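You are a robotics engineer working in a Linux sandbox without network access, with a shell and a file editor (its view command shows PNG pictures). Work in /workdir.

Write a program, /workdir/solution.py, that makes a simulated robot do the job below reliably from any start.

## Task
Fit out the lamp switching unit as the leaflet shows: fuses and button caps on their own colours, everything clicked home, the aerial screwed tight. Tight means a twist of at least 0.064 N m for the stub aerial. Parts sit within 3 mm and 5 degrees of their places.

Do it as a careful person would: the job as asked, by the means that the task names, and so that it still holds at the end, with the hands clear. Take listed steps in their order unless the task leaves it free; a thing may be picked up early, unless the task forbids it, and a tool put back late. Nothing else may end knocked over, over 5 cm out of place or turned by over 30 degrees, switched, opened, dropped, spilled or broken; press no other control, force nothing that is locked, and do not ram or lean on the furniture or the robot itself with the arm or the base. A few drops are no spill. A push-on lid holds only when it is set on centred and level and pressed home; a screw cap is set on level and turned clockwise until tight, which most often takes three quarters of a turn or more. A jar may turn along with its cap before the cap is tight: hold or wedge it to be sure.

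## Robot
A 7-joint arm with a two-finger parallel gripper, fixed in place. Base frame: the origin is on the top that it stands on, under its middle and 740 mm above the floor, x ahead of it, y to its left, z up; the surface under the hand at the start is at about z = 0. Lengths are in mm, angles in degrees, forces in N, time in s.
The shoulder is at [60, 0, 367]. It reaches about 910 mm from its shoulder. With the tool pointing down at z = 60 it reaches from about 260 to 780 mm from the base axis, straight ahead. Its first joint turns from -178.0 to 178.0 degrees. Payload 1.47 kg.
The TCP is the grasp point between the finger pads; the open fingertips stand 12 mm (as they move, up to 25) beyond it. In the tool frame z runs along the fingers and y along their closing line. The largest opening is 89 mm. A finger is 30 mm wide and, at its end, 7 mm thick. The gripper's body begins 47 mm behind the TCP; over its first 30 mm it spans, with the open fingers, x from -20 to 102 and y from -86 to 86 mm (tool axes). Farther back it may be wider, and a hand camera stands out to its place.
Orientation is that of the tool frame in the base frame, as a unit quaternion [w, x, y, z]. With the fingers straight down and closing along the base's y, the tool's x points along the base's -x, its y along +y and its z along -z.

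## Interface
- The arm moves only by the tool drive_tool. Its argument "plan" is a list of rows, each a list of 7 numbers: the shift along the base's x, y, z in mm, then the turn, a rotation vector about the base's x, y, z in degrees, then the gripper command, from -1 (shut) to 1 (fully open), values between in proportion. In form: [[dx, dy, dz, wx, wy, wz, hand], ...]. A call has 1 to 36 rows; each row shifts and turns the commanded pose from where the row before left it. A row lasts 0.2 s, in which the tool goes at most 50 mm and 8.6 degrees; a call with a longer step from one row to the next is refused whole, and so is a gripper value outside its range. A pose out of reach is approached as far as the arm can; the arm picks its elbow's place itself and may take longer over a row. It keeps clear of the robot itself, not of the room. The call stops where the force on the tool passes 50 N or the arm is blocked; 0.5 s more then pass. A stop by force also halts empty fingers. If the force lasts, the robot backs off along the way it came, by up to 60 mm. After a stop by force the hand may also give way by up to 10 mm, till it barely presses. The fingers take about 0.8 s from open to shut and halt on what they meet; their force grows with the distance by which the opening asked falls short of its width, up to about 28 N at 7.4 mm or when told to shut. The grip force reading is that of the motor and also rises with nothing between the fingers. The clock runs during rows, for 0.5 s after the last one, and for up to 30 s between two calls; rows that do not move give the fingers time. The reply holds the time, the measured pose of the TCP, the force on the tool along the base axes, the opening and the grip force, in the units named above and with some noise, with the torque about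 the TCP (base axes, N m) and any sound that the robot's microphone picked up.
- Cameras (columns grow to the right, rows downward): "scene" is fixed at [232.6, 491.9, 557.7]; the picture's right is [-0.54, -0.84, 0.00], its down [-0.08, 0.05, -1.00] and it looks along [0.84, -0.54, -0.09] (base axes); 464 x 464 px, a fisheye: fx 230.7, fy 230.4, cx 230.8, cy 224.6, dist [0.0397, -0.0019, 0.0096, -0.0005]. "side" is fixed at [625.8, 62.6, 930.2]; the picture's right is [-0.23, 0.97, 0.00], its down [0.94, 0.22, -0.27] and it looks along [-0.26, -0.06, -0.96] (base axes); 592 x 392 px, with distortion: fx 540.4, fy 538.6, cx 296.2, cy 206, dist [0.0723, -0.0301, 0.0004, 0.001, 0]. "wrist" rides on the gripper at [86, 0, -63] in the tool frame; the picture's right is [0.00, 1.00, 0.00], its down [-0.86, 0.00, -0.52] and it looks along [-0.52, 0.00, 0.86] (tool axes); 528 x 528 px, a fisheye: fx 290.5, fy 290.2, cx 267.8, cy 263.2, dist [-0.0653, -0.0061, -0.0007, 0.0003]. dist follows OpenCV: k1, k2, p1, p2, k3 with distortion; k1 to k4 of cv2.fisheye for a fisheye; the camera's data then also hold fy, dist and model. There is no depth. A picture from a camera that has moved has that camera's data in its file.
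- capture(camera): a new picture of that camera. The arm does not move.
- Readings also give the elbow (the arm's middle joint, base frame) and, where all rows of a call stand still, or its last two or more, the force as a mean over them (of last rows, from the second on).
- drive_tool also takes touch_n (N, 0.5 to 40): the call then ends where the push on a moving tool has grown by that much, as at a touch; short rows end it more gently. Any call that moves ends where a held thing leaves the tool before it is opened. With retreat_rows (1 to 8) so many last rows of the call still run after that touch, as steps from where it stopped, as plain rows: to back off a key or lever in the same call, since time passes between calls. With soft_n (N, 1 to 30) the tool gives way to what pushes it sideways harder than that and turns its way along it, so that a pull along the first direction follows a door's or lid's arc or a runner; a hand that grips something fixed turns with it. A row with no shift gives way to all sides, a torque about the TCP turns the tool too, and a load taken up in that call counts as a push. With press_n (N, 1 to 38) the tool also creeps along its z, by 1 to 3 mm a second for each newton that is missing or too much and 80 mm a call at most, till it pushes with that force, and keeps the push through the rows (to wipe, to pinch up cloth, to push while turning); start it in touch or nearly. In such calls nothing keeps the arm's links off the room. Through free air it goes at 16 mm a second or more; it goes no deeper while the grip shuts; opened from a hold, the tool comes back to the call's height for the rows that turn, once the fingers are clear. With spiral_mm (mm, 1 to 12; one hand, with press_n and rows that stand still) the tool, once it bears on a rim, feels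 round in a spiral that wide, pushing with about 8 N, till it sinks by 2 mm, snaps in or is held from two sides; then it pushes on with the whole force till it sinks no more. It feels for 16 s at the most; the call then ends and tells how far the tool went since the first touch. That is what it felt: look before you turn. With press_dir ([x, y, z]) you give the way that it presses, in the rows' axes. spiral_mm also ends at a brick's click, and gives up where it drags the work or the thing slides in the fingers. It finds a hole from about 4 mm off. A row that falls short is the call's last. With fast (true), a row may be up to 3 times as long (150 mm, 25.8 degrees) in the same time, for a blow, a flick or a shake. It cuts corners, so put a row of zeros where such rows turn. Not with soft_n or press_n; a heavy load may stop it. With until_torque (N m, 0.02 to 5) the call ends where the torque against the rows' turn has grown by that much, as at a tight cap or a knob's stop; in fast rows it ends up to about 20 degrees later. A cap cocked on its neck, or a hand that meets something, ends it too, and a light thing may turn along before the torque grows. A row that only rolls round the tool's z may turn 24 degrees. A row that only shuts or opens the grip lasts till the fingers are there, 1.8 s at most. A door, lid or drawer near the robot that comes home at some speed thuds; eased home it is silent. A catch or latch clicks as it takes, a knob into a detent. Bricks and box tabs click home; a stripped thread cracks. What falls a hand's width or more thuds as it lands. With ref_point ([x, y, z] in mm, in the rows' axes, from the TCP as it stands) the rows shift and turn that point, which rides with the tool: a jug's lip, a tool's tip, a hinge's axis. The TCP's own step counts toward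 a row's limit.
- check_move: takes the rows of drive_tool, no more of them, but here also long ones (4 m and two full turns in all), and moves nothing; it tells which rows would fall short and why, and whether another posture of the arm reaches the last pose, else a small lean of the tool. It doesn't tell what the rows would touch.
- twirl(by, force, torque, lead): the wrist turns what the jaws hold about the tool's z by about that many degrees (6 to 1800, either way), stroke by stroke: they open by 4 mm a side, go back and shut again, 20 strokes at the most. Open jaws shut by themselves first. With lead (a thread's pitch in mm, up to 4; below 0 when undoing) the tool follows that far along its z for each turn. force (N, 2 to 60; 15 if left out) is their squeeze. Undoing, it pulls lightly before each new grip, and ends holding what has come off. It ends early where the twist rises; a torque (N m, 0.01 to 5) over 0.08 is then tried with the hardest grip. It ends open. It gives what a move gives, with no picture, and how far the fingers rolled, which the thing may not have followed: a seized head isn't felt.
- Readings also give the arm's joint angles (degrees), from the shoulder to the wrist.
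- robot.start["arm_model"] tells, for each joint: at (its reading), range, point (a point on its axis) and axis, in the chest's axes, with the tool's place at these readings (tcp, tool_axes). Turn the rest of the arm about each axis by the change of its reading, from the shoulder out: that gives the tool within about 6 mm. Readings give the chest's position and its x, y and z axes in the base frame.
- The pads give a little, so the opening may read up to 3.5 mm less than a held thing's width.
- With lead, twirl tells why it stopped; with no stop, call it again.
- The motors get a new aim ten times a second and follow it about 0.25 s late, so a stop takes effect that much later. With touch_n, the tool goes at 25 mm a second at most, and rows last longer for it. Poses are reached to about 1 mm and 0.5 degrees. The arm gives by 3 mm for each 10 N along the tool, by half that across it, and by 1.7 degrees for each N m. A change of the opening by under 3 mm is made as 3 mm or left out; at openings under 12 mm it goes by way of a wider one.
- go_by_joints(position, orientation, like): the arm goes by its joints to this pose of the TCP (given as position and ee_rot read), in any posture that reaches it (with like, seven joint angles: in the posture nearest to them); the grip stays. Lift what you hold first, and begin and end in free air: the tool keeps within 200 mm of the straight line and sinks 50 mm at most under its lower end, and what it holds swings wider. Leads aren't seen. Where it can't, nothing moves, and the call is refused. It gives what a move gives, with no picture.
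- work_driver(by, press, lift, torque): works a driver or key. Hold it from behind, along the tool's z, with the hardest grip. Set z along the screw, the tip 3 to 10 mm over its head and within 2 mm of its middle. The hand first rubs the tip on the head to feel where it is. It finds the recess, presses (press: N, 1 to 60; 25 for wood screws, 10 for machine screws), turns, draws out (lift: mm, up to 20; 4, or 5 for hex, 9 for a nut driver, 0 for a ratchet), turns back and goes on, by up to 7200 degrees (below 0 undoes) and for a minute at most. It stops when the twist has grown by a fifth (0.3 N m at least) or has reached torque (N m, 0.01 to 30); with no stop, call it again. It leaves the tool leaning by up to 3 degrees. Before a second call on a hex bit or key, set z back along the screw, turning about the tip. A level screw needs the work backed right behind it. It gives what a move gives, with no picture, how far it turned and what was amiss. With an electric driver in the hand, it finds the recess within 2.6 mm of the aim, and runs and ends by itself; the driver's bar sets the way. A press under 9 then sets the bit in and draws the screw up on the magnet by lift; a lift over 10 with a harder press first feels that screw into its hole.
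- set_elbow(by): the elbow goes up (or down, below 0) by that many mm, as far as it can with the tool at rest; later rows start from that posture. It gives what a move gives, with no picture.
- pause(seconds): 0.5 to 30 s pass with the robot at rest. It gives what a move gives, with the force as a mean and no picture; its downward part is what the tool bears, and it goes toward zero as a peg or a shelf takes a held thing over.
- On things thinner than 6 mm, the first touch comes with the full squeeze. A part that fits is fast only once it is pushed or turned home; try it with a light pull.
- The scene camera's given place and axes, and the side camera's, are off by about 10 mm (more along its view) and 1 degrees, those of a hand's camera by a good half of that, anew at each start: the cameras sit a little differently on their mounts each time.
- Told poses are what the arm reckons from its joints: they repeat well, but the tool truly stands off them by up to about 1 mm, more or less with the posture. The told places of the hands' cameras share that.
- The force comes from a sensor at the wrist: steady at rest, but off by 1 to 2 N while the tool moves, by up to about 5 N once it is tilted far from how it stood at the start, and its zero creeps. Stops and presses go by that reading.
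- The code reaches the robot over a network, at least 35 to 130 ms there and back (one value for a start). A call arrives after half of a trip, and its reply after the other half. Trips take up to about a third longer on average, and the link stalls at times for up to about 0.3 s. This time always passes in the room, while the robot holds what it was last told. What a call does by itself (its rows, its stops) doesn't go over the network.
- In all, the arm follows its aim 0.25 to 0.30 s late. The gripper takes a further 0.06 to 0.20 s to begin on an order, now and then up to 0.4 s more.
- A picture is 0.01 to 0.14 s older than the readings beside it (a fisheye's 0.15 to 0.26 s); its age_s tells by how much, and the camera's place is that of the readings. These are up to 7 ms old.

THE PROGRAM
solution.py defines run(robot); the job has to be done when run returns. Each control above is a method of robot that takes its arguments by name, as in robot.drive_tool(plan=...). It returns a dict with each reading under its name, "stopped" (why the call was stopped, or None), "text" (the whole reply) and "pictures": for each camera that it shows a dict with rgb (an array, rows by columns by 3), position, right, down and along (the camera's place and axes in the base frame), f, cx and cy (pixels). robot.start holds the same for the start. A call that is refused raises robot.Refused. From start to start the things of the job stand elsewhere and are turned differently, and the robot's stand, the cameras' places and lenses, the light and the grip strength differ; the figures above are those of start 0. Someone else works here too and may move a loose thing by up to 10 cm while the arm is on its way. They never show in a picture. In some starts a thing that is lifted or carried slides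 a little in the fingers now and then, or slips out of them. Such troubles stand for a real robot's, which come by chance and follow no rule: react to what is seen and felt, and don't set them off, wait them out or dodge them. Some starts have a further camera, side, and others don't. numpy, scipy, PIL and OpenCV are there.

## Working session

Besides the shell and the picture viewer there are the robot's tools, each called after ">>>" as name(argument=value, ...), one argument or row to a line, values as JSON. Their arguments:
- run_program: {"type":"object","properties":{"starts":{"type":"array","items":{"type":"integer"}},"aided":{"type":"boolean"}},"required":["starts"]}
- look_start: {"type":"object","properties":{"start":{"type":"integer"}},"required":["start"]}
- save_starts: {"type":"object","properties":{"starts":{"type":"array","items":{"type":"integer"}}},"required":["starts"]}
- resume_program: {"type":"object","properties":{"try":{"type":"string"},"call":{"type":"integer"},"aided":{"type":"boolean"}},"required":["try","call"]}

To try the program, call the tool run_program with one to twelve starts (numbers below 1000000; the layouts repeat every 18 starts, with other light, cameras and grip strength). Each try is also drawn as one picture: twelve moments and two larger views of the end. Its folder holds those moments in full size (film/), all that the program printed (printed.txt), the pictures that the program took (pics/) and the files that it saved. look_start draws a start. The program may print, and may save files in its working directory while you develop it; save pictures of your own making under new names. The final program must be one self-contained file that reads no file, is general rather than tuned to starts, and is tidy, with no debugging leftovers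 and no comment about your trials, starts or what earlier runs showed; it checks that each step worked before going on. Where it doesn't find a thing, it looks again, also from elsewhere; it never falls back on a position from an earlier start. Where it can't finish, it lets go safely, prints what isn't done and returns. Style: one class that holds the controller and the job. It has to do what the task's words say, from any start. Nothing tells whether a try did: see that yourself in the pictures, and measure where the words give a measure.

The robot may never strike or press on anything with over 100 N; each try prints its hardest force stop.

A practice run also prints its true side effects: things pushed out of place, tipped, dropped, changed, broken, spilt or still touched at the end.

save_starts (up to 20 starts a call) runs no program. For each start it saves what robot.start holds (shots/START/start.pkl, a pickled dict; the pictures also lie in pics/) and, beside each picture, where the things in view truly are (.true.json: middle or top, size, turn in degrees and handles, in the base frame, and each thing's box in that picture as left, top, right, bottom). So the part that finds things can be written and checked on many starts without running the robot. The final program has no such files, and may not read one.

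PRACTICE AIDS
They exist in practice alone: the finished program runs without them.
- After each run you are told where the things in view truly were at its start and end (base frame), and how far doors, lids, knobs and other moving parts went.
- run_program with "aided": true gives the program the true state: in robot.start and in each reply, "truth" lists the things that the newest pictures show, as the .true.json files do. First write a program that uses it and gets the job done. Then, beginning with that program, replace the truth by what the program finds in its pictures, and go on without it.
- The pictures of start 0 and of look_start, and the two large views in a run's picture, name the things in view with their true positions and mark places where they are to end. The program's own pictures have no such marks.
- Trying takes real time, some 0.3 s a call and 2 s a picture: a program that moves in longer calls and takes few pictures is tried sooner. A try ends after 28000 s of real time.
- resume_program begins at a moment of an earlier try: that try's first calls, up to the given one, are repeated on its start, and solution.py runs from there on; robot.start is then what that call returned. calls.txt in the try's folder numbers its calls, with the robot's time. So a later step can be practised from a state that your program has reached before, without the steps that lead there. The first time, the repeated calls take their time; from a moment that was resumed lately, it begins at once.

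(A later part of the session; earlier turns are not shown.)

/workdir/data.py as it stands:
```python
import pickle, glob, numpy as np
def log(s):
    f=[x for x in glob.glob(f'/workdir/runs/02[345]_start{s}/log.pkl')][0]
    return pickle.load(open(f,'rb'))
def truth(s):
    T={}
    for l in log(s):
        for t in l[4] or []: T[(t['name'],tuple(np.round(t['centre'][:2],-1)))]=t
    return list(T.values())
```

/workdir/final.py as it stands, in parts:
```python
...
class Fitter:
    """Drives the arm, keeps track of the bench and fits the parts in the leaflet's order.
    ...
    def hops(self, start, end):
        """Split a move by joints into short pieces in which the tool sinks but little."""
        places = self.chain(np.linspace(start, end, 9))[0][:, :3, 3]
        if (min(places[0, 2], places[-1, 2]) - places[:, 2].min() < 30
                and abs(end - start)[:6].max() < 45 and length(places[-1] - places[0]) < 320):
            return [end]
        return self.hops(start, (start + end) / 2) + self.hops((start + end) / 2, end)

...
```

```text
   #14 REFUSED go_by_joints it found no way there; nothing moved [  17.1  -37.7   17.9   89.8 -153.2  -85.9    2.5] [  16.3  -44.    17.9   86.5 -154.9  -85.5    2.5] [100.5 228.9 689.2]
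   #14 REFUSED go_by_joints it found no way there; nothing moved [  17.1  -37.7   17.9   89.8 -153.2  -85.9    2.5] [   6.9  -61.6   17.9   92.9 -151.1  -76.5    2.5] [ 68.2 235.  705.1]
   #14 REFUSED go_by_joints it found no way there; nothing moved [  17.1  -37.7   17.9   89.8 -153.2  -85.9    2.5] [  12.   -49.7   17.9   91.3 -152.2  -81.2    2.5] [101.5 236.  685. ]
   #14 REFUSED go_by_joints it found no way there; nothing moved [  17.1  -37.7   17.9   89.8 -153.2  -85.9    2.5] [  14.5  -43.7   17.9   90.6 -152.7  -83.6    2.5] [115.8 238.6 672.4]
Traceback (most recent call last):
  File "solution.py", line 1935, in run
    try: f.work()
         ~~~~~~^^
  File "solution.py", line 1807, in work
    self.study(self.survey())
    ~~~~~~~~~~^^^^^^^^^^^^^^^
  File "solution.py", line 1864, in study
    super().study(views)
    ~~~~~~~~~~~~~^^^^^^^
  File "solution.py", line 1314, in study
    if min(agreement([view], self.unit) for view in close) > 0.1:
       ~~~^^^^^^^^^^^^^^^^^^^^^^^^^^^^^^^^^^^^^^^^^^^^^^^^
ValueError: min() iterable argument is empty

#14 t30/96 END []

start 6: the program ran to its end; ended at 3803 s after 7119 calls; force stops 0; side effects: none; picture: runs/032_start6/film.png
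truly, at the start (base frame, mm): lamp switching unit middle [366.0, -435.0, 11.0], turned 136.0 degrees; relay middle [268.0, -189.0, 11.0], turned 166.0 degrees; relay middle [547.0, -306.0, 11.0], turned -35.0 degrees; relay middle [323.0, -115.0, 11.0], turned -24.0 degrees; purple fuse middle [508.0, -605.0, 3.0], turned -144.0 degrees; red fuse middle [786.0, -304.0, 3.0], turned -74.0 degrees; yellow fuse middle [526.0, -177.0, 3.0], turned 18.0 degrees; blue button cap middle [416.0, -211.0, 7.0], turned 121.0 degrees; white button cap middle [401.0, -13.0, 7.0], turned 2.0 degrees; orange button cap middle [501.0, -216.0, 7.0], turned -111.0 degrees; radio board middle [649.0, -333.0, 6.0], turned -109.0 degrees; stub aerial middle [615.0, -441.0, 6.0], turned -49.0 degrees; leaflet middle [668.0, -61.0, 133.0], turned -44.0 degrees
truly, at the end (base frame, mm): lamp switching unit middle [364.0, -434.0, 11.0], turned 136.0 degrees; relay middle [359.0, -474.0, 26.0], turned 136.0 degrees; relay middle [401.0, -514.0, 26.0], turned -44.0 degrees; relay middle [318.0, -434.0, 26.0], turned -45.0 degrees; purple fuse middle [429.0, -485.0, 18.0], turned -45.0 degrees; red fuse middle [388.0, -445.0, 18.0], turned -46.0 degrees; yellow fuse middle [346.0, -404.0, 18.0], turned -44.0 degrees; blue button cap middle [454.0, -459.0, 21.0], turned 107.0 degrees; white button cap middle [413.0, -419.0, 21.0], turned -45.0 degrees; orange button cap middle [371.0, -378.0, 21.0], turned -138.0 degrees; radio board middle [370.0, -445.0, 19.0], turned 34.0 degrees; stub aerial middle [270.0, -405.0, 41.0], turned -158.0 degrees
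truly, parts that move: bench meter range knob turns from 0 (shut) to 180 (open) degrees: 0 at the start, 0 to 0 on the way, 0 at the end
it found no way there; nothing moved [-75.2 -79.8  -7.5 123.8 108.9   8.3  16. ] [-73.1 -74.7  -7.  123.6 102.1  11.4   8. ] [   5.7 -155.9  936.3]
   #1323 REFUSED go_by_joints it found no way there; nothing moved [-75.2 -79.8  -7.5 123.8 108.9   8.3  16. ] [-66.8 -62.5  -5.6 121.8  81.7  22.5 -15.9] [ 123.2 -236.1  918.3]
   #1323 REFUSED go_by_joints it found no way there; nothing moved [-75.2 -79.8  -7.5 123.8 108.9   8.3  16. ] [-71.  -71.1  -6.6 122.8  95.3  15.4   0. ] [  40.7 -177.5  939.9]
   #1323 REFUSED go_by_joints it found no way there; nothing moved [-75.2 -79.8  -7.5 123.8 108.9   8.3  16. ] [-73.1 -75.5  -7.  123.3 102.1  11.9   8. ] [   4.4 -145.9  940.8]
   #1323 REFUSED go_by_joints it found no way there; nothing moved [-75.2 -79.8  -7.5 123.8 108.9   8.3  16. ] [-66.8 -66.5  -5.6 120.2  81.7  24.9 -15.9] [ 112.7 -186.1  945.2]
   #1323 REFUSED go_by_joints it found no way there; nothing moved [-75.2 -79.8  -7.5 123.8 108.9   8.3  16. ] [-71.  -73.1  -6.6 122.   95.3  16.6   0. ] [  36.7 -150.9  951.8]
   #1323 REFUSED go_by_joints it found no way there; nothing moved [-75.2 -79.8  -7.5 123.8 108.9   8.3  16. ] [-73.1 -76.5  -7.  122.9 102.1  12.5   8. ] [   2.8 -132.4  946.4]
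   #1323 REFUSED go_by_joints it found no way there; nothing moved [-75.2 -79.8  -7.5 123.8 108.9   8.3  16. ] [-75.2 -85.8  -7.5 121.4 108.9  11.9  16. ] [-36.2 -28.9 961.2]
   #1323 REFUSED go_by_joints it found no way there; nothing moved [-75.2 -79.8  -7.5 123.8 108.9   8.3  16. ] [-75.2 -82.8  -7.5 122.6 108.9  10.1  16. ] [-31.5 -72.2 950.2]
   #1323 REFUSED go_by_joints it found no way there; nothing moved [-75.2 -79.8  -7.5 123.8 108.9   8.3  16. ] [-75.2 -81.3  -7.5 123.2 108.9   9.2  16. ] [-29.3 -93.3 943.4]
   #1323 REFUSED go_by_joints it found no way there; nothing moved [-75.2 -79.8  -7.5 123.8 108.9   8.3  16. ] [-75.2 -93.8  -7.5 118.2 108.9  16.7  16. ] [-49.6  92.3 973.5]
   #1323 REFUSED go_by_joints it found no way there; nothing moved [-75.2 -79.8  -7.5 123.8 108.9   8.3  16. ] [-75.2 -86.8  -7.5 121.  108.9  12.5  16. ] [-37.8 -14.1 964.2]
   #1323 REFUSED go_by_joints it found no way there; nothing moved [-75.2 -79.8  -7.5 123.8 108.9   8.3  16. ] [-75.2 -83.3  -7.5 122.4 108.9  10.4  16. ] [-32.3 -65.1 952.3]
red radio: the unit is not to be seen
Not done: the red radio is not fitted
#1323 t2394/6268 END [('f', 0.4), ('f', 0.3), ('f', 0.4), ('c', 0.2), ('c', 0.0), ('c', -0.0), ('r', 0.3), ('r', -0.6), ('r', -0.1), ('r', None), ('a', 3.8)]

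start 7: the simulator could not run this start; take another

start 8: the simulator could not run this start; take another

start 9: the program did not end by itself; ended at 1037 s after 643 calls; force stops 7, the hardest at 50 N; side effects: none; picture: runs/032_start9/film.png
truly, at the start (base frame, mm): lamp switching unit middle [529.0, -240.0, 11.0], turned -45.0 degrees; relay middle [471.0, -44.0, 11.0], turned -151.0 degrees; relay middle [417.0, -89.0, 11.0], turned -35.0 degrees; relay middle [274.0, -21.0, 11.0], turned -5.0 degrees; purple fuse middle [499.0, -484.0, 3.0], turned 5.0 degrees; red fuse middle [711.0, -408.0, 6.0], turned 11.0 degrees; yellow fuse middle [621.0, -140.0, 3.0], turned -53.0 degrees; blue button cap middle [312.0, -131.0, 7.0], turned -141.0 degrees; white button cap middle [406.0, -346.0, 7.0], turned -4.0 degrees; orange button cap middle [282.0, 69.0, 7.0], turned -148.0 degrees; radio board middle [576.0, -552.0, 6.0], turned -97.0 degrees; stub aerial middle [784.0, -352.0, 6.0], turned -70.0 degrees
truly, at the end (base frame, mm): lamp switching unit middle [531.0, -238.0, 11.0], turned -43.0 degrees; relay middle [471.0, -44.0, 11.0], turned -151.0 degrees; relay middle [417.0, -89.0, 11.0], turned -35.0 degrees; relay middle [274.0, -21.0, 11.0], turned -5.0 degrees; purple fuse middle [465.0, -188.0, 18.0], turned 137.0 degrees; red fuse middle [331.0, -271.0, 3.0], turned -1.0 degrees; yellow fuse middle [608.0, -185.0, 3.0], turned -38.0 degrees; blue button cap middle [312.0, -131.0, 7.0], turned -141.0 degrees; white button cap middle [378.0, -349.0, 7.0], turned -107.0 degrees; orange button cap middle [282.0, 69.0, 7.0], turned -148.0 degrees; radio board middle [576.0, -770.0, 6.0], turned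 -81.0 degrees; stub aerial middle [747.0, -389.0, 6.0], turned -124.0 degrees
truly, parts that move: bench meter range knob turns from 0 (shut) to 180 (open) degrees: 0 at the start, 0 to 0 on the way, 0 at the end
] m0.72 s1.00 | braaer[ 749.3 -387.9    6. ] up[ 0.   1.  -0.1] m0.45 s0.93 | redfus[ 715.9 -408.1    2.5] up[-0.  1. -0.] m0.45 s0.92 | oracap[283.9  67.5   6.5] up[-0.  0.  1.] m0.48 s1.00 | yelfus[ 608.7 -183.9    2.6] up[0. 1. 0.] m0.23 s0.00
#538 t943/1780 search sweep pic131 [ 531. -237.  196.] h-114 t20
      pic132 stock: blurel[473.7 -43.8  10.5] up[-0.  1.  0.] m0.44 s0.97 | braaer[ 751.7 -384.9    6. ] up[ 0.   1.  -0.1] m0.45 s0.61 | blurel[275.6 -26.   10.5] up[-0.  1. -0.] m0.47 s0.81 | yelfus[ 608.8 -183.3    2.5] up[0. 1. 0.] m0.33 s0.35 | blucap[419.5 -98.1   6.5] up[-0.  0.  1.] m0.45 s0.23 | redfus[ 711.8 -410.7    2.5] up[-0.  1. -0.] m0.35 s0.82 | blucap[ 315.8 -131.     6.5] up[-0. -0.  1.] m0.44 s1.00
#541 t948/1786 search sweep pic132 [768. -89. 196.] h-67 t20
      pic133 unit True sup0.67 agree0.47 [-0.7 -0.4 -0.8] -0.13
      pic133 stock: blurel[471.2 -43.9  10.5] up[-0.  1.  0.] m0.53 s0.82 | blurel[274.9 -20.1  10.5] up[0. 1. 0.] m0.54 s0.93 | oracap[283.4  68.9   6.5] up[0. 0. 1.] m0.57 s1.00 | blucap[ 312.6 -130.5    6.5] up[-0.  0.  1.] m0.55 s1.00 | yelfus[ 607.  -187.7    2.6] up[-0.  1. -0.] m0.30 s0.00 | blucap[413.3 -89.6  10. ] up[ 0.  1. -0.] m0.20 s0.14 | whicap[ 70.4 243.8   6.5] up[ 0. -0.  1.] m0.23 s0.04
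#544 t954/1791 search sweep pic133 [490.  73. 196.] h-82 t20
red fuse: it is not to be found
      pic134 unit True sup0.85 agree0.56 [0.9 0.5 0.7] 0.04
#547 t960/1797 follow unit [ 531.9 -237.4  -43.5]
      pic135 stock: braaer[ 748.1 -388.3    6. ] up[-0.   1.  -0.1] m0.59 s0.72 | redfus[ 711.1 -407.3    2.5] up[-0.  1. -0.] m0.40 s0.62
#552 t967/1805 FOUND redfus[ 711.6 -407.6    5.6] up[ 0.2  1.  -0.2] m0.40 s0.68 propped [('red fuse', [711.0, -408.0, 6.0], 11.0, 98)]
#555 t973/1810 pick pic137 redfus[ 711.6 -407.6    6.3] up[ 0.2  1.  -0.2] m0.40 s0.69 CARRY tot8.0 [ 711. -408.   32.] h13 t26 gap24 q [-38.  68.   2.  55.  23.  44. -66.]
      gap 20.0 hold-planned [ 0. -0.  0.] [-0.9 -0.   0.9]
#577 t1016/1851 put down redfus[ 330.  -270.     2.6] up[-0.  1. -0.] m1.00 s0.00
      pic139 stock: whicap[ 378.4 -348.6    6.5] up[0. 0. 1.] m0.74 s0.60 | redfus[ 330.9 -270.1    2.5] up[ 0.  1. -0.] m0.51 s0.62
#581 t1022/1860 FOUND redfus[ 330.9 -270.1    2.5] up[ 0.  1. -0.] m0.51 s0.62  [('red fuse', [331.0, -271.0, 3.0], -1.0, 90)]
#586 t1031/1870 pick pic140 redfus[ 331.1 -270.4    2.5] up[ 0.  1. -0.] m0.51 s0.71 direct tot4.3 [ 330. -292.   26.] h88 t59 gap31 q [ -82.   61.   25.   81.    6.   94. -150.]

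start 13: the program ran to its end; ended at 1343 s after 739 calls; force stops 0; side effects: none; picture: runs/032_start13/film.png
truly, at the start (base frame, mm): lamp switching unit middle [289.0, -340.0, 11.0], turned 72.0 degrees; relay middle [374.0, -142.0, 11.0], turned 51.0 degrees; relay middle [111.0, -195.0, 11.0], turned 56.0 degrees; relay middle [204.0, -137.0, 11.0], turned -34.0 degrees; purple fuse middle [472.0, -241.0, 3.0], turned 174.0 degrees; red fuse middle [569.0, -407.0, 6.0], turned -76.0 degrees; yellow fuse middle [633.0, -526.0, 3.0], turned 153.0 degrees; blue button cap middle [280.0, -22.0, 7.0], turned -38.0 degrees; white button cap middle [360.0, -84.0, 7.0], turned -32.0 degrees; orange button cap middle [286.0, -112.0, 7.0], turned 45.0 degrees; radio board middle [497.0, -475.0, 6.0], turned 98.0 degrees; stub aerial middle [724.0, -257.0, 6.0], turned -117.0 degrees
truly, at the end (base frame, mm): lamp switching unit middle [282.0, -400.0, 11.0], turned 72.0 degrees; relay middle [226.0, -468.0, 26.0], turned -108.0 degrees; relay middle [244.0, -413.0, 26.0], turned -108.0 degrees; relay middle [262.0, -358.0, 26.0], turned -108.0 degrees; purple fuse middle [265.0, -481.0, 18.0], turned -107.0 degrees; red fuse middle [283.0, -425.0, 18.0], turned -108.0 degrees; yellow fuse middle [301.0, -370.0, 18.0], turned -108.0 degrees; blue button cap middle [300.0, -492.0, 21.0], turned -89.0 degrees; white button cap middle [317.0, -436.0, 21.0], turned -74.0 degrees; orange button cap middle [335.0, -381.0, 21.0], turned 16.0 degrees; radio board middle [332.0, -323.0, 14.0], turned 72.0 degrees; stub aerial middle [265.0, -302.0, 41.0], turned -20.0 degrees; leaflet middle [524.0, 10.0, 133.0], turned -59.0 degrees
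truly, parts that move: bench meter range knob turns from 0 (shut) to 180 (open) degrees: 0 at the start, 0 to 0 on the way, 0 at the end
10.  64. -93.]
      gap 13.9 hold-planned [-0.  -0.3 -0. ] [ 0.2 -0.  -0.5]
brass aerial: the place to put it down is taken
      pic75 unit True sup0.91 agree0.37 [-1.  -0.3  0.5] -0.02
#669 t1112/2198 follow unit [ 281.3 -399.7   72.3]
#676 t1133/2222 put down braaer[ 410. -230.    7.] up[-0.  1.  0.] m1.00 s0.00
      pic77 stock: braaer[ 408.4 -230.4    6. ] up[-0.   1.  -0.1] m0.58 s0.77
#680 t1137/2226 FOUND braaer[ 408.4 -230.4    6. ] up[-0.   1.  -0.1] m0.58 s0.77  [('stub aerial', [410.0, -230.0, 6.0], 166.0, 94)]
#688 t1152/2239 pick pic78 braaer[ 408.8 -230.6    6. ] up[-0.   1.  -0.1] m0.58 s0.81 direct tot5.5 [ 407. -227.   28.] h-61 t57 gap25 q [  45.   33.  -50.  153. -127.   34. -166.]
      gap 12.8 hold-planned [-0.   0.3 -0. ] [-0.3 -0.  -0.1]
      pic79 unit True sup0.80 agree0.36 [-0.7  0.1  0.3] -0.01
      pic80 unit True sup0.75 agree0.31 [-0.   0.1 -0.2] -0.01
      inhand sup0.67 shift [0.3 0.3] True mid [ 264.2 -302.6   56.8] moved [ 0.  -0.   0.3] [('stub aerial', [264.0, -302.0, 57.0], -26.0, 3)]
#705 t1184/2274 insert brass aerial [ 286. -310.   51.] h-18 t-37 lean [-0.   0.6] short 3.1 q [-44.  38.  -1. 114. -18.  63. -14.]
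      push 1.3:-0.2 2.6:0.8 3.1:2.1 3.4:4.6 6.2:0.2 7.2:0.6 7.2:5.1 7.3:4.9 7.3:8.0 side [ 0.7 -1.1] F [ 1.3 -0.5]
      in: tool-mouth [ 1.  -1.1 -4. ] unit z -0.1 fast False
      pic81 unit True sup0.75 agree0.36 [ 0.1  0.2 -0. ] 0.01
#723 t1208/2313 gauge pic81 brass aerial rise 6.6 fast False ['0.55*0.63', '0.55*0.63', '0.53*0.68', '0.62*0.63', '0.59*0.61'] [('stub aerial', [266.0, -302.0, 44.0], -27.0, 0)]
      pic82 unit True sup0.81 agree0.38 [ 0.7  0.5 -1. ] 0.08
#728 t1215/2321 gauge pic82 brass aerial rise 4.1 fast False ['0.81*0.59', '0.81*0.59', '0.81*0.59', '0.84*0.60', '0.83*0.60'] [('stub aerial', [266.0, -302.0, 44.0], -27.0, 0)]
   #733 twirl fingers rolled: 1110.0 | strokes: 7
   #734 twirl fingers rolled: 310.0 | strokes: 4 | stopped: the twist at the wrist rose to the torque asked for
   #735 twirl fingers rolled: 2.0 | strokes: 2 | stopped: the twist at the wrist rose to the torque asked for
      pic83 unit True sup0.76 agree0.36 [ 0.  -1.2  0. ] 0.02
#738 t1341/2453 gauge pic83 brass aerial rise 2.2 fast True ['0.74*0.66', '0.71*0.66', '0.71*0.65', '0.75*0.66', '0.44*0.64'] [('stub aerial', [265.0, -302.0, 41.0], -20.0, 0)]
#739 t1343/2455 END [('f', -0.1), ('f', 0.5), ('f', 0.4), ('c', -0.3), ('c', -0.0), ('c', -0.1), ('r', 0.6), ('r', 0.4), ('r', 0.4), ('r', 0.2), ('a', 2.2)]

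start 14: the program ran to its end; ended at 5691 s after 13700 calls; force stops 0; side effects: none; picture: runs/032_start14/film.png
truly, at the start (base frame, mm): lamp switching unit middle [391.0, 194.0, 11.0], turned -137.0 degrees; relay middle [678.0, 324.0, 11.0], turned -116.0 degrees; relay middle [333.0, 437.0, 11.0], turned -83.0 degrees; relay middle [589.0, 257.0, 11.0], turned 95.0 degrees; purple fuse middle [202.0, 214.0, 3.0], turned 140.0 degrees; red fuse middle [153.0, 0.0, 3.0], turned -159.0 degrees; yellow fuse middle [364.0, -134.0, 3.0], turned -38.0 degrees; blue button cap middle [575.0, 355.0, 7.0], turned 50.0 degrees; white button cap middle [369.0, 377.0, 7.0], turned 43.0 degrees; orange button cap middle [664.0, 442.0, 7.0], turned 149.0 degrees; radio board middle [293.0, -25.0, 6.0], turned -51.0 degrees; stub aerial middle [397.0, 16.0, 6.0], turned 59.0 degrees; leaflet middle [600.0, -1.0, 133.0], turned -126.0 degrees
truly, at the end (base frame, mm): lamp switching unit middle [391.0, 194.0, 11.0], turned -137.0 degrees; relay middle [431.0, 187.0, 26.0], turned -137.0 degrees; relay middle [299.0, 331.0, 18.0], turned 30.0 degrees; relay middle [473.0, 226.0, 26.0], turned 43.0 degrees; purple fuse middle [445.0, 256.0, 18.0], turned 43.0 degrees; red fuse middle [403.0, 217.0, 18.0], turned 43.0 degrees; yellow fuse middle [361.0, 177.0, 18.0], turned 43.0 degrees; blue button cap middle [420.0, 283.0, 21.0], turned 51.0 degrees; white button cap middle [378.0, 243.0, 21.0], turned 23.0 degrees; orange button cap middle [336.0, 203.0, 21.0], turned 156.0 degrees; radio board middle [293.0, -25.0, 6.0], turned -51.0 degrees; stub aerial middle [397.0, 16.0, 6.0], turned 59.0 degrees
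truly, parts that move: bench meter range knob turns from 0 (shut) to 180 (open) degrees: 0 at the start, 0 to 0 on the way, 0 at the end; solder station heat knob turns from 0 (shut) to 270 (open) degrees: 0 at the start, 0 to 0 on the way, 0 at the end
16.7 -27. ] [-417.5  339.5  431.4]
   #988 REFUSED go_by_joints it found no way there; nothing moved [ -75.9 -103.   -61.2   22.9  -16.2  120.8  -29. ] [ -72.6 -100.4  -59.3   26.   -15.7  118.8  -28. ] [-390.9  375.6  387.5]
   #989 go_by_joints stopped: the arm was blocked (arm near the robot's body); the commanded pose is now the measured one
brass aerial: the arm was stopped on its way
   #989 REFUSED go_by_joints it found no way there; nothing moved [ -75.9 -103.   -61.2   22.9  -16.2  120.8  -29. ] [-62.7 -89.1 -53.6  36.6 -14.2 110.6 -25. ] [-455.6  240.1  552.6]
   #989 REFUSED go_by_joints it found no way there; nothing moved [ -75.9 -103.   -61.2   22.9  -16.2  120.8  -29. ] [-69.3 -96.  -57.4  29.8 -15.2 115.7 -27. ] [-421.   336.2  448.8]
   #989 REFUSED go_by_joints it found no way there; nothing moved [ -75.9 -103.   -61.2   22.9  -16.2  120.8  -29. ] [-72.6 -99.5 -59.3  26.3 -15.7 118.2 -28. ] [-393.1  375.   396.1]
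   #989 REFUSED go_by_joints it found no way there; nothing moved [ -75.9 -103.   -61.2   22.9  -16.2  120.8  -29. ] [-62.7 -90.6 -53.6  36.  -14.2 111.5 -25. ] [-454.8  246.2  538.3]
   #989 REFUSED go_by_joints it found no way there; nothing moved [ -75.9 -103.   -61.2   22.9  -16.2  120.8  -29. ] [-69.3 -96.8 -57.4  29.5 -15.2 116.1 -27. ] [-419.5  337.7  441.3]
   #989 REFUSED go_by_joints it found no way there; nothing moved [ -75.9 -103.   -61.2   22.9  -16.2  120.8  -29. ] [-72.6 -99.9 -59.3  26.2 -15.7 118.5 -28. ] [-392.2  375.3  392.4]
   #989 REFUSED go_by_joints it found no way there; nothing moved [ -75.9 -103.   -61.2   22.9  -16.2  120.8  -29. ] [-62.7 -92.6 -53.6  35.2 -14.2 112.7 -25. ] [-453.4  253.7  519. ]
   #989 REFUSED go_by_joints it found no way there; nothing moved [ -75.9 -103.   -61.2   22.9  -16.2  120.8  -29. ] [-69.3 -97.8 -57.4  29.1 -15.2 116.7 -27. ] [-417.5  339.5  431.4]
   #989 REFUSED go_by_joints it found no way there; nothing moved [ -75.9 -103.   -61.2   22.9  -16.2  120.8  -29. ] [ -72.6 -100.4  -59.3   26.   -15.7  118.8  -28. ] [-390.9  375.6  387.5]
   #990 go_by_joints stopped: the arm was blocked (arm near the robot's body); the commanded pose is now the measured one
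brass aerial: the arm was stopped on its way
Not done: the blue relay is not fitted
Not done: the red radio is not fitted
Not done: the brass aerial is not fitted
#990 t5691/9047 END [('f', 0.2), ('f', 0.2), ('f', 0.3), ('c', -0.0), ('c', -0.1), ('c', 0.3), ('r', -0.8), ('r', 0.6), ('r', None), ('r', None), ('a', None)]

start 16: the program ran to its end; ended at 2527 s after 1380 calls; force stops 0; side effects: none; picture: runs/032_start16/film.png
truly, at the start (base frame, mm): lamp switching unit middle [506.0, -272.0, 11.0], turned -45.0 degrees; relay middle [410.0, -116.0, 11.0], turned -16.0 degrees; relay middle [441.0, 44.0, 11.0], turned 44.0 degrees; relay middle [379.0, -350.0, 11.0], turned -32.0 degrees; purple fuse middle [491.0, -542.0, 3.0], turned 105.0 degrees; red fuse middle [635.0, -446.0, 3.0], turned -170.0 degrees; yellow fuse middle [490.0, -476.0, 3.0], turned -59.0 degrees; blue button cap middle [323.0, -2.0, 7.0], turned 45.0 degrees; white button cap middle [362.0, -417.0, 7.0], turned 139.0 degrees; orange button cap middle [260.0, -40.0, 7.0], turned 119.0 degrees; radio board middle [520.0, -612.0, 6.0], turned -1.0 degrees; stub aerial middle [564.0, -453.0, 6.0], turned 79.0 degrees
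truly, at the end (base frame, mm): lamp switching unit middle [505.0, -272.0, 11.0], turned -45.0 degrees; relay middle [552.0, -274.0, 26.0], turned 135.0 degrees; relay middle [470.0, -192.0, 26.0], turned 135.0 degrees; relay middle [511.0, -233.0, 26.0], turned 134.0 degrees; purple fuse middle [441.0, -220.0, 18.0], turned 135.0 degrees; red fuse middle [482.0, -262.0, 18.0], turned 135.0 degrees; yellow fuse middle [523.0, -303.0, 18.0], turned 135.0 degrees; blue button cap middle [415.0, -246.0, 21.0], turned 22.0 degrees; white button cap middle [456.0, -287.0, 21.0], turned 160.0 degrees; orange button cap middle [497.0, -328.0, 21.0], turned 90.0 degrees; radio board middle [549.0, -352.0, 14.0], turned -45.0 degrees; stub aerial middle [599.0, -303.0, 41.0], turned -139.0 degrees; leaflet middle [691.0, -129.0, 133.0], turned -44.0 degrees
truly, parts that move: bench meter range knob turns from 0 (shut) to 180 (open) degrees: 0 at the start, 0 to 0 on the way, 0 at the end
74.0, 94)]
#1302 t2264/3462 pick pic141 braaer[ 287.7 -330.1    6. ] up[-0.   1.  -0.1] m0.56 s0.84 CARRY tot1.0 [ 287. -345.   29.] h-91 t-0 gap25 q [-53.  18.  -3. 141.   2.  21.  32.]
      gap 13.7 hold-planned [-0.   0.2 -0. ] [ 0.3 -0.   0.1]
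#1321 t2306/3508 put down braaer[ 290. -330.    7.] up[0. 1. 0.] m1.00 s0.00
      pic143 stock: braaer[ 292.8 -329.2    6. ] up[-0.   1.  -0.1] m0.60 s0.66
#1325 t2313/3514 FOUND braaer[ 292.8 -329.2    6. ] up[-0.   1.  -0.1] m0.60 s0.66  [('stub aerial', [293.0, -330.0, 6.0], 29.0, 94)]
#1333 t2329/3530 pick pic144 braaer[ 292.6 -329.     6. ] up[ 0.   1.  -0.1] m0.60 s0.76 direct tot6.0 [ 292. -324.   28.] h-89 t60 gap25 q [  30.   36.  -50.  154. -112.   34. -170.]
      gap 13.0 hold-planned [-0.   0.2  0. ] [-0.1  0.   0.6]
      pic145 unit True sup0.74 agree0.35 [ 0.1 -0.6  0. ] -0.06
      pic146 unit True sup0.66 agree0.36 [ 0.9 -0.1  0.7] -0.00
      inhand sup0.59 shift [ 0.6 -0.1] True mid [ 598.3 -303.8   56.4] moved [ 0.   0.  -0.1] [('stub aerial', [598.0, -304.0, 56.0], -96.0, 0)]
#1354 t2368/3576 insert brass aerial [ 593. -325.   54.] h-105 t-34 lean [-0.3  0.5] short 3.1 q [-42.  66.  -0.  62.  32.  72.  48.]
      push 1.0:-0.1 2.5:-0.2 4.1:1.4 4.2:2.7 7.6:-0.7 side [-0.9  0.8] F [0.5 1.1]
      in: tool-mouth [-0.   0.4 -3.1] unit z 1.0 fast False
      pic147 unit True sup0.73 agree0.33 [-0.6  0.1 -0.6] -0.13
#1367 t2387/3610 gauge pic147 brass aerial rise 2.9 fast False ['0.64*0.75', '0.62*0.75', '0.64*0.75', '0.62*0.76', '0.58*0.67'] [('stub aerial', [599.0, -303.0, 44.0], -95.0, 0)]
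      pic148 unit True sup0.76 agree0.43 [ 0.   0.1 -0.2] -0.02
#1372 t2394/3618 gauge pic148 brass aerial rise 3.3 fast False ['0.58*0.58', '0.56*0.58', '0.57*0.57', '0.57*0.58', '0.56*0.58'] [('stub aerial', [599.0, -303.0, 44.0], -95.0, 0)]
   #1374 twirl fingers rolled: 1070.0 | strokes: 7
   #1375 twirl fingers rolled: 413.0 | strokes: 5 | stopped: the twist at the wrist rose to the torque asked for
   #1376 twirl fingers rolled: 1.0 | strokes: 2 | stopped: the twist at the wrist rose to the torque asked for
      pic149 unit True sup0.74 agree0.41 [0.5 0.  0.2] -0.05
#1379 t2524/3820 gauge pic149 brass aerial rise 1.7 fast True ['0.75*0.58', '0.74*0.58', '0.74*0.58', '0.74*0.59', '0.47*0.59'] [('stub aerial', [599.0, -303.0, 41.0], -139.0, 0)]
#1380 t2527/3822 END [('f', 0.2), ('f', 0.1), ('f', -0.0), ('c', 0.4), ('c', -0.0), ('c', -0.2), ('r', -0.5), ('r', -0.7), ('r', -1.0), ('r', 0.2), ('a', 1.7)]

start 17: the program ran to its end; ended at 10809 s after 4979 calls; force stops 27, the hardest at 108 N; side effects: switch leaflet on the floor; shop bench meter was pushed out of place; picture: runs/032_start17/film.png
truly, at the start (base frame, mm): lamp switching unit middle [472.0, -314.0, 11.0], turned 55.0 degrees; relay middle [497.0, -43.0, 11.0], turned 34.0 degrees; relay middle [394.0, -150.0, 11.0], turned 21.0 degrees; relay middle [421.0, 30.0, 11.0], turned 160.0 degrees; purple fuse middle [760.0, -439.0, 3.0], turned 88.0 degrees; red fuse middle [649.0, -459.0, 3.0], turned 41.0 degrees; yellow fuse middle [645.0, -366.0, 3.0], turned 164.0 degrees; blue button cap middle [279.0, -133.0, 7.0], turned -19.0 degrees; white button cap middle [430.0, -91.0, 7.0], turned -33.0 degrees; orange button cap middle [358.0, 134.0, 7.0], turned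 -44.0 degrees; radio board middle [603.0, -157.0, 6.0], turned -99.0 degrees; stub aerial middle [671.0, -199.0, 6.0], turned 38.0 degrees
truly, at the end (base frame, mm): lamp switching unit middle [471.0, -314.0, 11.0], turned 56.0 degrees; relay middle [398.0, -364.0, 26.0], turned 55.0 degrees; relay middle [464.0, -268.0, 26.0], turned -124.0 degrees; relay middle [432.0, -317.0, 26.0], turned 55.0 degrees; purple fuse middle [460.0, 10.0, 10.0], turned -60.0 degrees; red fuse middle [450.0, 101.0, 3.0], turned 0.0 degrees; yellow fuse middle [420.0, -100.0, 3.0], turned -90.0 degrees; blue button cap middle [411.0, 190.0, 7.0], turned 158.0 degrees; white button cap middle [281.0, -321.0, 7.0], turned -24.0 degrees; orange button cap middle [528.0, -312.0, 21.0], turned -63.0 degrees; radio board middle [542.0, -256.0, 14.0], turned 56.0 degrees; stub aerial middle [484.0, -216.0, 41.0], turned -25.0 degrees
truly, parts that move: bench meter range knob turns from 0 (shut) to 180 (open) degrees: 0 at the start, 0 to 0 on the way, 0 at the end
 up[-0.  0.  1.] m1.00 s0.00
      pic837 stock: whicap[ 279.9 -320.4    6.5] up[-0.  0.  1.] m0.62 s0.86
#4862 t10488/13712 FOUND whicap[ 279.9 -320.4    6.5] up[-0.  0.  1.] m0.62 s0.86  [('white button cap', [280.0, -321.0, 7.0], 33.0, 0)]
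#4865 t10499/13726 pick pic838 whicap[ 279.1 -320.1    6.5] up[-0.  0.  1.] m0.62 s0.77 CARRY tot1.0 [ 284. -326.   26.] h-48 t-0 gap32 q [-57.  16.   2. 144.  -1.  20.  -7.]
      gap 19.6 hold-planned [-0. -0.  0.] [ 0.3 -0.  -0.2]
#4884 t10565/13824 put down whicap[ 280.  -320.     6.5] up[-0. -0.  1.] m1.00 s0.00
      pic840 stock: whicap[ 279.8 -318.8    6.5] up[0. 0. 1.] m0.61 s0.89
#4888 t10570/13830 FOUND whicap[ 279.8 -318.8    6.5] up[0. 0. 1.] m0.61 s0.89  [('white button cap', [281.0, -320.0, 7.0], 21.0, 0)]
#4891 t10581/13845 pick pic841 whicap[ 280.4 -319.3    6.5] up[-0.  0.  1.] m0.61 s0.76 CARRY tot1.0 [ 286. -325.   26.] h-43 t-0 gap32 q [-57.  16.   2. 144.  -2.  20. -12.]
      gap 19.6 hold-planned [-0.  -0.2 -0. ] [ 0.8  0.  -0. ]
#4910 t10647/13960 put down whicap[ 280.  -320.     6.5] up[-0. -0.  1.] m1.00 s0.00
      pic843 stock: whicap[ 279.8 -319.8    6.5] up[0. 0. 1.] m0.62 s0.86
#4914 t10652/13965 FOUND whicap[ 279.8 -319.8    6.5] up[0. 0. 1.] m0.62 s0.86  [('white button cap', [281.0, -321.0, 7.0], 4.0, 0)]
#4917 t10659/13976 pick pic844 whicap[ 279.8 -320.1    6.5] up[-0.  0.  1.] m0.62 s0.78 CARRY tot1.0 [ 286. -326.   26.] h-44 t-0 gap32 q [-58.  16.   2. 144.  -2.  20. -12.]
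      gap 20.1 hold-planned [-0.   0.1 -0. ] [-0.6  0.  -0.3]
#4936 t10727/14088 put down whicap[ 280.  -320.     6.5] up[ 0. -0.  1.] m1.00 s0.00
      pic846 stock: whicap[ 280.1 -320.1    6.5] up[0. 0. 1.] m0.61 s0.84
#4940 t10733/14094 FOUND whicap[ 280.1 -320.1    6.5] up[0. 0. 1.] m0.61 s0.84  [('white button cap', [281.0, -321.0, 7.0], -12.0, 0)]
#4943 t10740/14105 pick pic847 whicap[ 279.7 -320.     6.5] up[0. 0. 1.] m0.61 s0.82 CARRY tot1.0 [ 285. -326.   26.] h-50 t-0 gap32 q [-56.  16.   1. 144.  -1.  20.  -6.]
      gap 19.6 hold-planned [ 0. -0. -0.] [ 0.  -0.   0.2]
#4962 t10807/14224 put down whicap[ 280.  -320.     6.5] up[-0. -0.  1.] m1.00 s0.00
Not done: the purple fuse is not fitted
Not done: the red fuse is not fitted
Not done: the yellow fuse is not fitted
Not done: the blue cap is not fitted
Not done: the white cap is not fitted
#4963 t10808/14225 END [('f', None), ('f', None), ('f', None), ('c', None), ('c', None), ('c', -0.0), ('r', 0.7), ('r', 2.4), ('r', 0.0), ('r', 0.1), ('a', 1.9)]
```

```bash
cd /workdir; for s in 1 4 5 6 9 13 14 16 17; do echo "== $s"; grep -E '^(purple|red|yellow|blue|white|orange|brass) (fuse|cap|relay|radio|aerial):' runs/032_start$s/printed.txt | sort | uniq -c | sort -rn | head -12; done; cat runs/032_start5/printed.txt | cut -c1-250 | head -20
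```

```text
== 1
      3 red radio: the fingers met something
      1 red radio: the hand was held up on its way
      1 red radio: it slipped out of the fingers
      1 red radio: it is not to be found
      1 red radio: it does not go into its socket
      1 red fuse: the fingers did not close on it
== 4
     35 blue relay: the unit is not to be seen
      9 blue relay: the arm has no clear way to it
      6 red fuse: the fingers did not close on it
      5 blue relay: it is not to be found
      3 red fuse: it lies too near something else
      3 red fuse: it is not to be found
      1 red radio: the arm was stopped on its way
      1 red fuse: the arm was stopped on its way
== 5
== 6
     21 red radio: the arm has no clear way to it
     19 red radio: the unit is not to be seen
      5 red radio: it is not to be found
      1 red radio: it slipped out of the fingers
      1 red fuse: the place to put it down is taken
      1 blue relay: it has shifted in the fingers
== 9
      7 red fuse: the arm was stopped on its way
      2 red fuse: the unit is not to be seen
      2 red fuse: it is not to be found
      1 red fuse: the fingers met something
      1 red fuse: the arm has no clear way to it
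      1 red fuse: it is not where it was
== 13
      1 purple fuse: the unit is not where it was
      1 brass aerial: the place to put it down is taken
== 14
     48 brass aerial: the arm was stopped on its way
     26 blue relay: the arm was stopped on its way
     25 red radio: the arm was stopped on its way
     23 red radio: the unit is not to be seen
     22 blue relay: the unit is not to be seen
      1 blue relay: it has shifted in the fingers
== 16
      3 yellow fuse: it slipped out of the fingers
      2 yellow fuse: the fingers did not close on it
      1 yellow fuse: the place to put it down is taken
      1 red radio: it does not go into its socket
== 17
     28 purple fuse: the arm was stopped on its way
     10 purple fuse: it is not to be found
      1 yellow fuse: the place to put it down is taken
      1 yellow fuse: the hand was held up on its way
      1 yellow fuse: it slipped out of the fingers
      1 white cap: the arm was stopped on its way
      1 purple fuse: it slipped out of the fingers
      1 blue relay: it is not where it was
#11 t16/25 survey 6 unit [ 239.1 -386.5  -90.3] leaflet [ 469.  -360.7  -79.6]
   #13 POSTURE [  71.6  -36.9    1.5  127.7    0.5   73.3 -147. ] [  72.   -57.     1.2  119.6    0.4   85.4 -146.9] [  18.4  -33.3   17.8   92.6 -152.1  -90.9    3.4]
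   #13 REFUSED go_by_joints it found no way there; nothing moved [  18.4  -33.3   17.8   92.6 -152.1  -90.9    3.4] [  17.5  -50.4   17.8   81.3 -159.6  -69.7    3.4] [ 90.8 237.4 779.4]
   #13 REFUSED go_by_joints it found no way there; nothing moved [  18.4  -33.3   17.8   92.6 -152.1  -90.9    3.4] [  17.9  -41.9   17.8   86.9 -155.8  -80.3    3.4] [123.6 244.2 695. ]
   #14 REFUSED go_by_joints it found no way there; nothing moved [  17.1  -37.7   17.9   89.8 -153.2  -85.9    2.5] [  17.9  -41.9   17.8   86.9 -155.8  -80.3    3.4] [123.6 244.2 695. ]
   #14 REFUSED go_by_joints it found no way there; nothing moved [  17.1  -37.7   17.9   89.8 -153.2  -85.9    2.5] [  22.2  -59.1   17.9   76.1 -135.6  -81.7    2.5] [-115.3  235.2  759.3]
   #14 REFUSED go_by_joints it found no way there; nothing moved [  17.1  -37.7   17.9   89.8 -153.2  -85.9    2.5] [  19.7  -48.4   17.9   82.9 -144.4  -83.8    2.5] [ 19.4 251.9 722.9]
   #14 REFUSED go_by_joints it found no way there; nothing moved [  17.1  -37.7   17.9   89.8 -153.2  -85.9    2.5] [  18.4  -43.1   17.9   86.4 -148.8  -84.8    2.5] [ 77.7 250.2 693.2]
   #14 REFUSED go_by_joints it found no way there; nothing moved [  17.1  -37.7   17.9   89.8 -153.2  -85.9    2.5] [  13.9  -62.8   17.9   76.4 -160.1  -84.3    2.5] [-18.8 183.1 753.6]
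   #14 REFUSED go_by_joints it found no way there; nothing moved [  17.1  -37.7   17.9   89.8 -153.2  -85.9    2.5] [  15.5  -50.3   17.9   83.1 -156.6  -85.1    2.5] [ 66.3 214.2 716.1]
   #14 REFUSED go_by_joints it found no way there; nothing moved [  17.1  -37.7   17.9   89.8 -153.2  -85.9    2.5] [  16.3  -44.    17.9   86.5 -154.9  -85.5    2.5] [100.5 228.9 689.2]
   #14 REFUSED go_by_joints it found no way there; nothing moved [  17.1  -37.7   17.9   89.8 -153.2  -85.9    2.5] [   6.9  -61.6   17.9   92.9 -151.1  -76.5    2.5] [ 68.2 235.  705.1]
   #14 REFUSED go_by_joints it found no way there; nothing moved [  17.1  -37.7   17.9   89.8 -153.2  -85.9    2.5] [  12.   -49.7   17.9   91.3 -152.2  -81.2    2.5] [101.5 236.  685. ]
   #14 REFUSED go_by_joints it found no way there; nothing moved [  17.1  -37.7   17.9   89.8 -153.2  -85.9    2.5] [  14.5  -43.7   17.9   90.6 -152.7  -83.6    2.5] [115.8 238.6 672.4]
   #14 REFUSED go_by_joints it found no way there; nothing moved [  17.1  -37.7   17.9   89.8 -153.2  -85.9    2.5] [  17.1  -57.7   17.9   81.8 -153.2  -73.9    2.5] [ 17.6 234.2 767.1]
   #14 REFUSED go_by_joints it found no way there; nothing moved [  17.1  -37.7   17.9   89.8 -153.2  -85.9    2.5] [  17.1  -47.7   17.9   85.8 -153.2  -79.9    2.5] [ 83.3 242.3 714.8]
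   #14 REFUSED go_by_joints it found no way there; nothing moved [  17.1  -37.7   17.9   89.8 -153.2  -85.9    2.5] [  17.1  -42.7   17.9   87.8 -153.2  -82.9    2.5] [108.3 243.3 686.6]
   #14 REFUSED go_by_joints it found no way there; nothing moved [  17.1  -37.7   17.9   89.8 -153.2  -85.9    2.5] [  16.2  -54.8   17.9   78.5 -160.1  -64.7    2.5] [ 59.1 232.  821. ]
   #14 REFUSED go_by_joints it found no way there; nothing moved [  17.1  -37.7   17.9   89.8 -153.2  -85.9    2.5] [  16.6  -46.3   17.9   84.1 -156.6  -75.3    2.5] [111.  244.6 734.9]
   #14 REFUSED go_by_joints it found no way there; nothing moved [  17.1  -37.7   17.9   89.8 -153.2  -85.9    2.5] [  16.9  -42.    17.9   87.  -154.9  -80.6    2.5] [123.4 245.2 694.5]
```

```bash
cd /workdir; ls runs | grep 032; free -m; dmesg 2>/dev/null | tail -3; du -sh runs; df -h . | tail -1; tail -3 runs/032_start9/calls.txt; cat > t20.py <<'E'
from lib import *
import re
f=Fitter.__new__(Fitter); f.__dict__.update(pickle.load(open(sorted(glob.glob('runs/032_start1/state_*.pkl'))[0],'rb')))
rows=[]
for s in (1,4,5,6,9,13,14,16,17):
    H=pickle.load(open(f'runs/032_start{s}/hops.pkl','rb')); seen=set()
    for i,(q0,k,q1) in enumerate(H):
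        like=np.array(k['like']); key=(tuple(q0.round()),tuple(like.round()))
        if key in seen: continue
        seen.add(key)
        st='R' if q1 is None else 'ok' if (abs(np.array(q1)-like)<[45,10,45,10,45,10,45]).all() else 'P'
        rows.append((s,i,st,q0,like,q1 and np.array(q1),np.array(k['position'])))
pickle.dump(rows,open('tmp/hoprows.pkl','wb'))
from collections import Counter
print(Counter((r[0],r[2]) for r in rows))
np.set_printoptions(precision=0,linewidth=220)
for s in (1,4,5,6,9,13,14,16,17):
    R=[r for r in rows if r[0]==s]; n=0
    for a,r in zip(R,R[1:]):
        if r[2]!='ok' and a[2]=='ok' and n<5:
            n+=1; print(s,r[1],r[2],r[3],r[4],r[5],r[6])
E
OMP_NUM_THREADS=1 python t20.py
```

```text
032_start1
032_start13
032_start14
032_start16
032_start17
032_start3
032_start4
032_start5
032_start6
032_start7
032_start8
032_start9
               total        used        free      shared  buff/cache   available
Mem:            3984         371        3037          13         817        3612
Swap:              0           0           0
2.5G	runs
/dev/vda        252G  3.9G   78G   5% /
586 1031.1 s capture
587 1033.0 s drive_tool
588 1037.2 s drive_tool
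Counter({(17, 'ok'): 1761, (14, 'R'): 1343, (4, 'ok'): 1263, (4, 'R'): 1161, (6, 'ok'): 524, (14, 'ok'): 405, (9, 'ok'): 340, (16, 'ok'): 243, (1, 'ok'): 225, (6, 'R'): 113, (13, 'ok'): 102, (9, 'R'): 52, (4, 'P'): 36, (17, 'R'): 16, (14, 'P'): 14, (5, 'ok'): 7, (17, 'P'): 7, (9, 'P'): 6, (5, 'R'): 2, (5, 'P'): 1, (6, 'P'): 1, (16, 'P'): 1})
4 64 P [ 50. -39.  -1. 152.  16.  56.  -2.] [ 56. -60.  -1. 139.  33.  60.  -2.] [ 144.  -53.  -24.  112.  136.  -69. -113.] [160. 303. 599.]
4 68 R [135. -55.  -5. 115.  76. -23. -68.] [141. -53.   1. 123.  63. -11. -57.] None [-97. 258. 910.]
4 70 R [138. -54.  -2. 118.  71. -17. -65.] [141. -53.   1. 123.  63. -11. -57.] None [-97. 258. 910.]
4 74 P [134. -79.  -3. 106.  60. -15. -60.] [134. -92.  -2.  98.  60. -14. -65.] [ 33. -30. -47. 104. 146.  74. -37.] [ 422. -175.  981.]
4 81 R [ 23. -69. -26. 122. 125. 115. -12.] [ 48. -64. -17. 126.  97. 108. -12.] None [-16. 107. 852.]
5 6 P [  72.  -37.    2.  128.    0.   73. -147.] [  72.  -57.    1.  120.    0.   85. -147.] [  18.  -33.   18.   93. -152.  -91.    3.] [127. 237. 628.]
6 7 P [  72.  -37.    2.  127.    0.   74. -147.] [  72.  -57.    1.  120.    0.   86. -147.] [  17.  -33.   18.   92. -152.  -92.    3.] [128. 237. 628.]
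6 161 R [  14.  -35.   18.   86. -155.  -90.    2.] [  12.  -37.   18.   80. -159.  -89.    3.] None [147. 214. 694.]
6 311 R [ 26.   4.   0. 114. 151. -38.   9.] [  1.   5.  -3. 106. 120.  -6.  17.] None [ 686. -106.  481.]
6 724 R [-111.  -40.  -12.  118.  160.  -39.  -28.] [-79. -41.  -9. 126. 136. -19.  -5.] None [ -37. -412.  629.]
6 727 R [-99. -41. -12. 120. 148. -35. -17.] [-95. -41. -11. 122. 148. -29. -16.] None [-150. -341.  609.]
9 65 P [  16.   40.   -3.   82.   13.   64. -117.] [  14.   58.    0.   53.    0.   70. -104.] [  15.   40.   -1.   83.   11.   61. -116.] [740. 167. 185.]
9 89 P [-38.  34.   0.  94.  14.  48. 123.] [-61.  51.   0.  74.  23.  45. 111.] [-47.  41.   0.  86.  17.  48. 120.] [ 447. -595.  152.]
9 253 R [ -8. -56.   0. 144. -28.  66.  51.] [-51. -54.  -0. 145. -35.  52.  46.] None [ 208. -324.  528.]
9 259 P [   7.  -63.   -0.  126.  149.  -75. -109.] [   2.  -78.   -1.  126.  152.  -70. -112.] [ 36. -76.   9. 130. 131. -89. -83.] [ 152. -122.  604.]
9 264 R [ 36. -91.  10. 124. 128. -76. -82.] [  35. -107.    9.  118.  126.  -63.  -83.] None [  11. -208.  726.]
14 116 R [-12. -52.  -1. 118.   1.  47.  -2.] [-36. -54.  -0. 125.   1.  50.  -5.] None [ 339. -202.  701.]
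14 119 R [-17. -53.  -1. 120.   1.  47.  -3.] [-24. -53.  -1. 122.   1.  49.  -4.] None [ 373. -140.  737.]
14 123 P [-18. -70.  -1. 109. -11.  68.  -2.] [-19. -87.  -1.  97. -21.  90.  -3.] [ 63. -45.  51.  90. -98. 158.  34.] [-33. -69. 819.]
14 125 R [  68.  -49.   52.   80. -110.  147.   34.] [ 24. -48.  39.  90. -86. 130.  23.] None [ 50.  -6. 886.]
14 127 R [  48.  -48.   45.   86. -100.  139.   28.] [ 24. -48.  39.  90. -86. 130.  23.] None [ 50.  -6. 886.]
16 73 P [-124.   46.   28.  115.   26.   66. -147.] [-85.  28.  14. 105.  36.  64. -47.] [-117.   38.   28.  118.   31.   58. -128.] [ 340. -447.  212.]
17 17 R [-27.  46.  -0.  84.  87.  -4. -48.] [-19.  30.   0. 123. 107. -41.  -9.] None [ 388. -335.  170.]
17 32 P [-3. 55. -2. 61.  0. 43.  1.] [-2. 36. -2. 88.  0. 45.  1.] [-3. 52. -2. 66.  1. 44. -0.] [721. -42. 213.]
17 380 P [  23.   34.    0.   88.    8.   73. -106.] [  50.   52.    0.   61.   15.   81. -136.] [  32.   39.    1.   80.   10.   74. -119.] [414. 520. 196.]
17 980 P [ 43.  44.  -1. 112.   5. -21.   0.] [ 25.  44.   0. 100.   5.  -4.  -2.] [ 38.  44.   0. 110.   3. -17.  -0.] [713. 304. 168.]
17 1099 P [ 36.  23.  -2. 117. -49.  16.  70.] [ 58.  32.  -0. 106. -56.  18.  76.] [ 39.  23.  -4. 118. -53.  12.  75.] [410. 558. 195.]
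```

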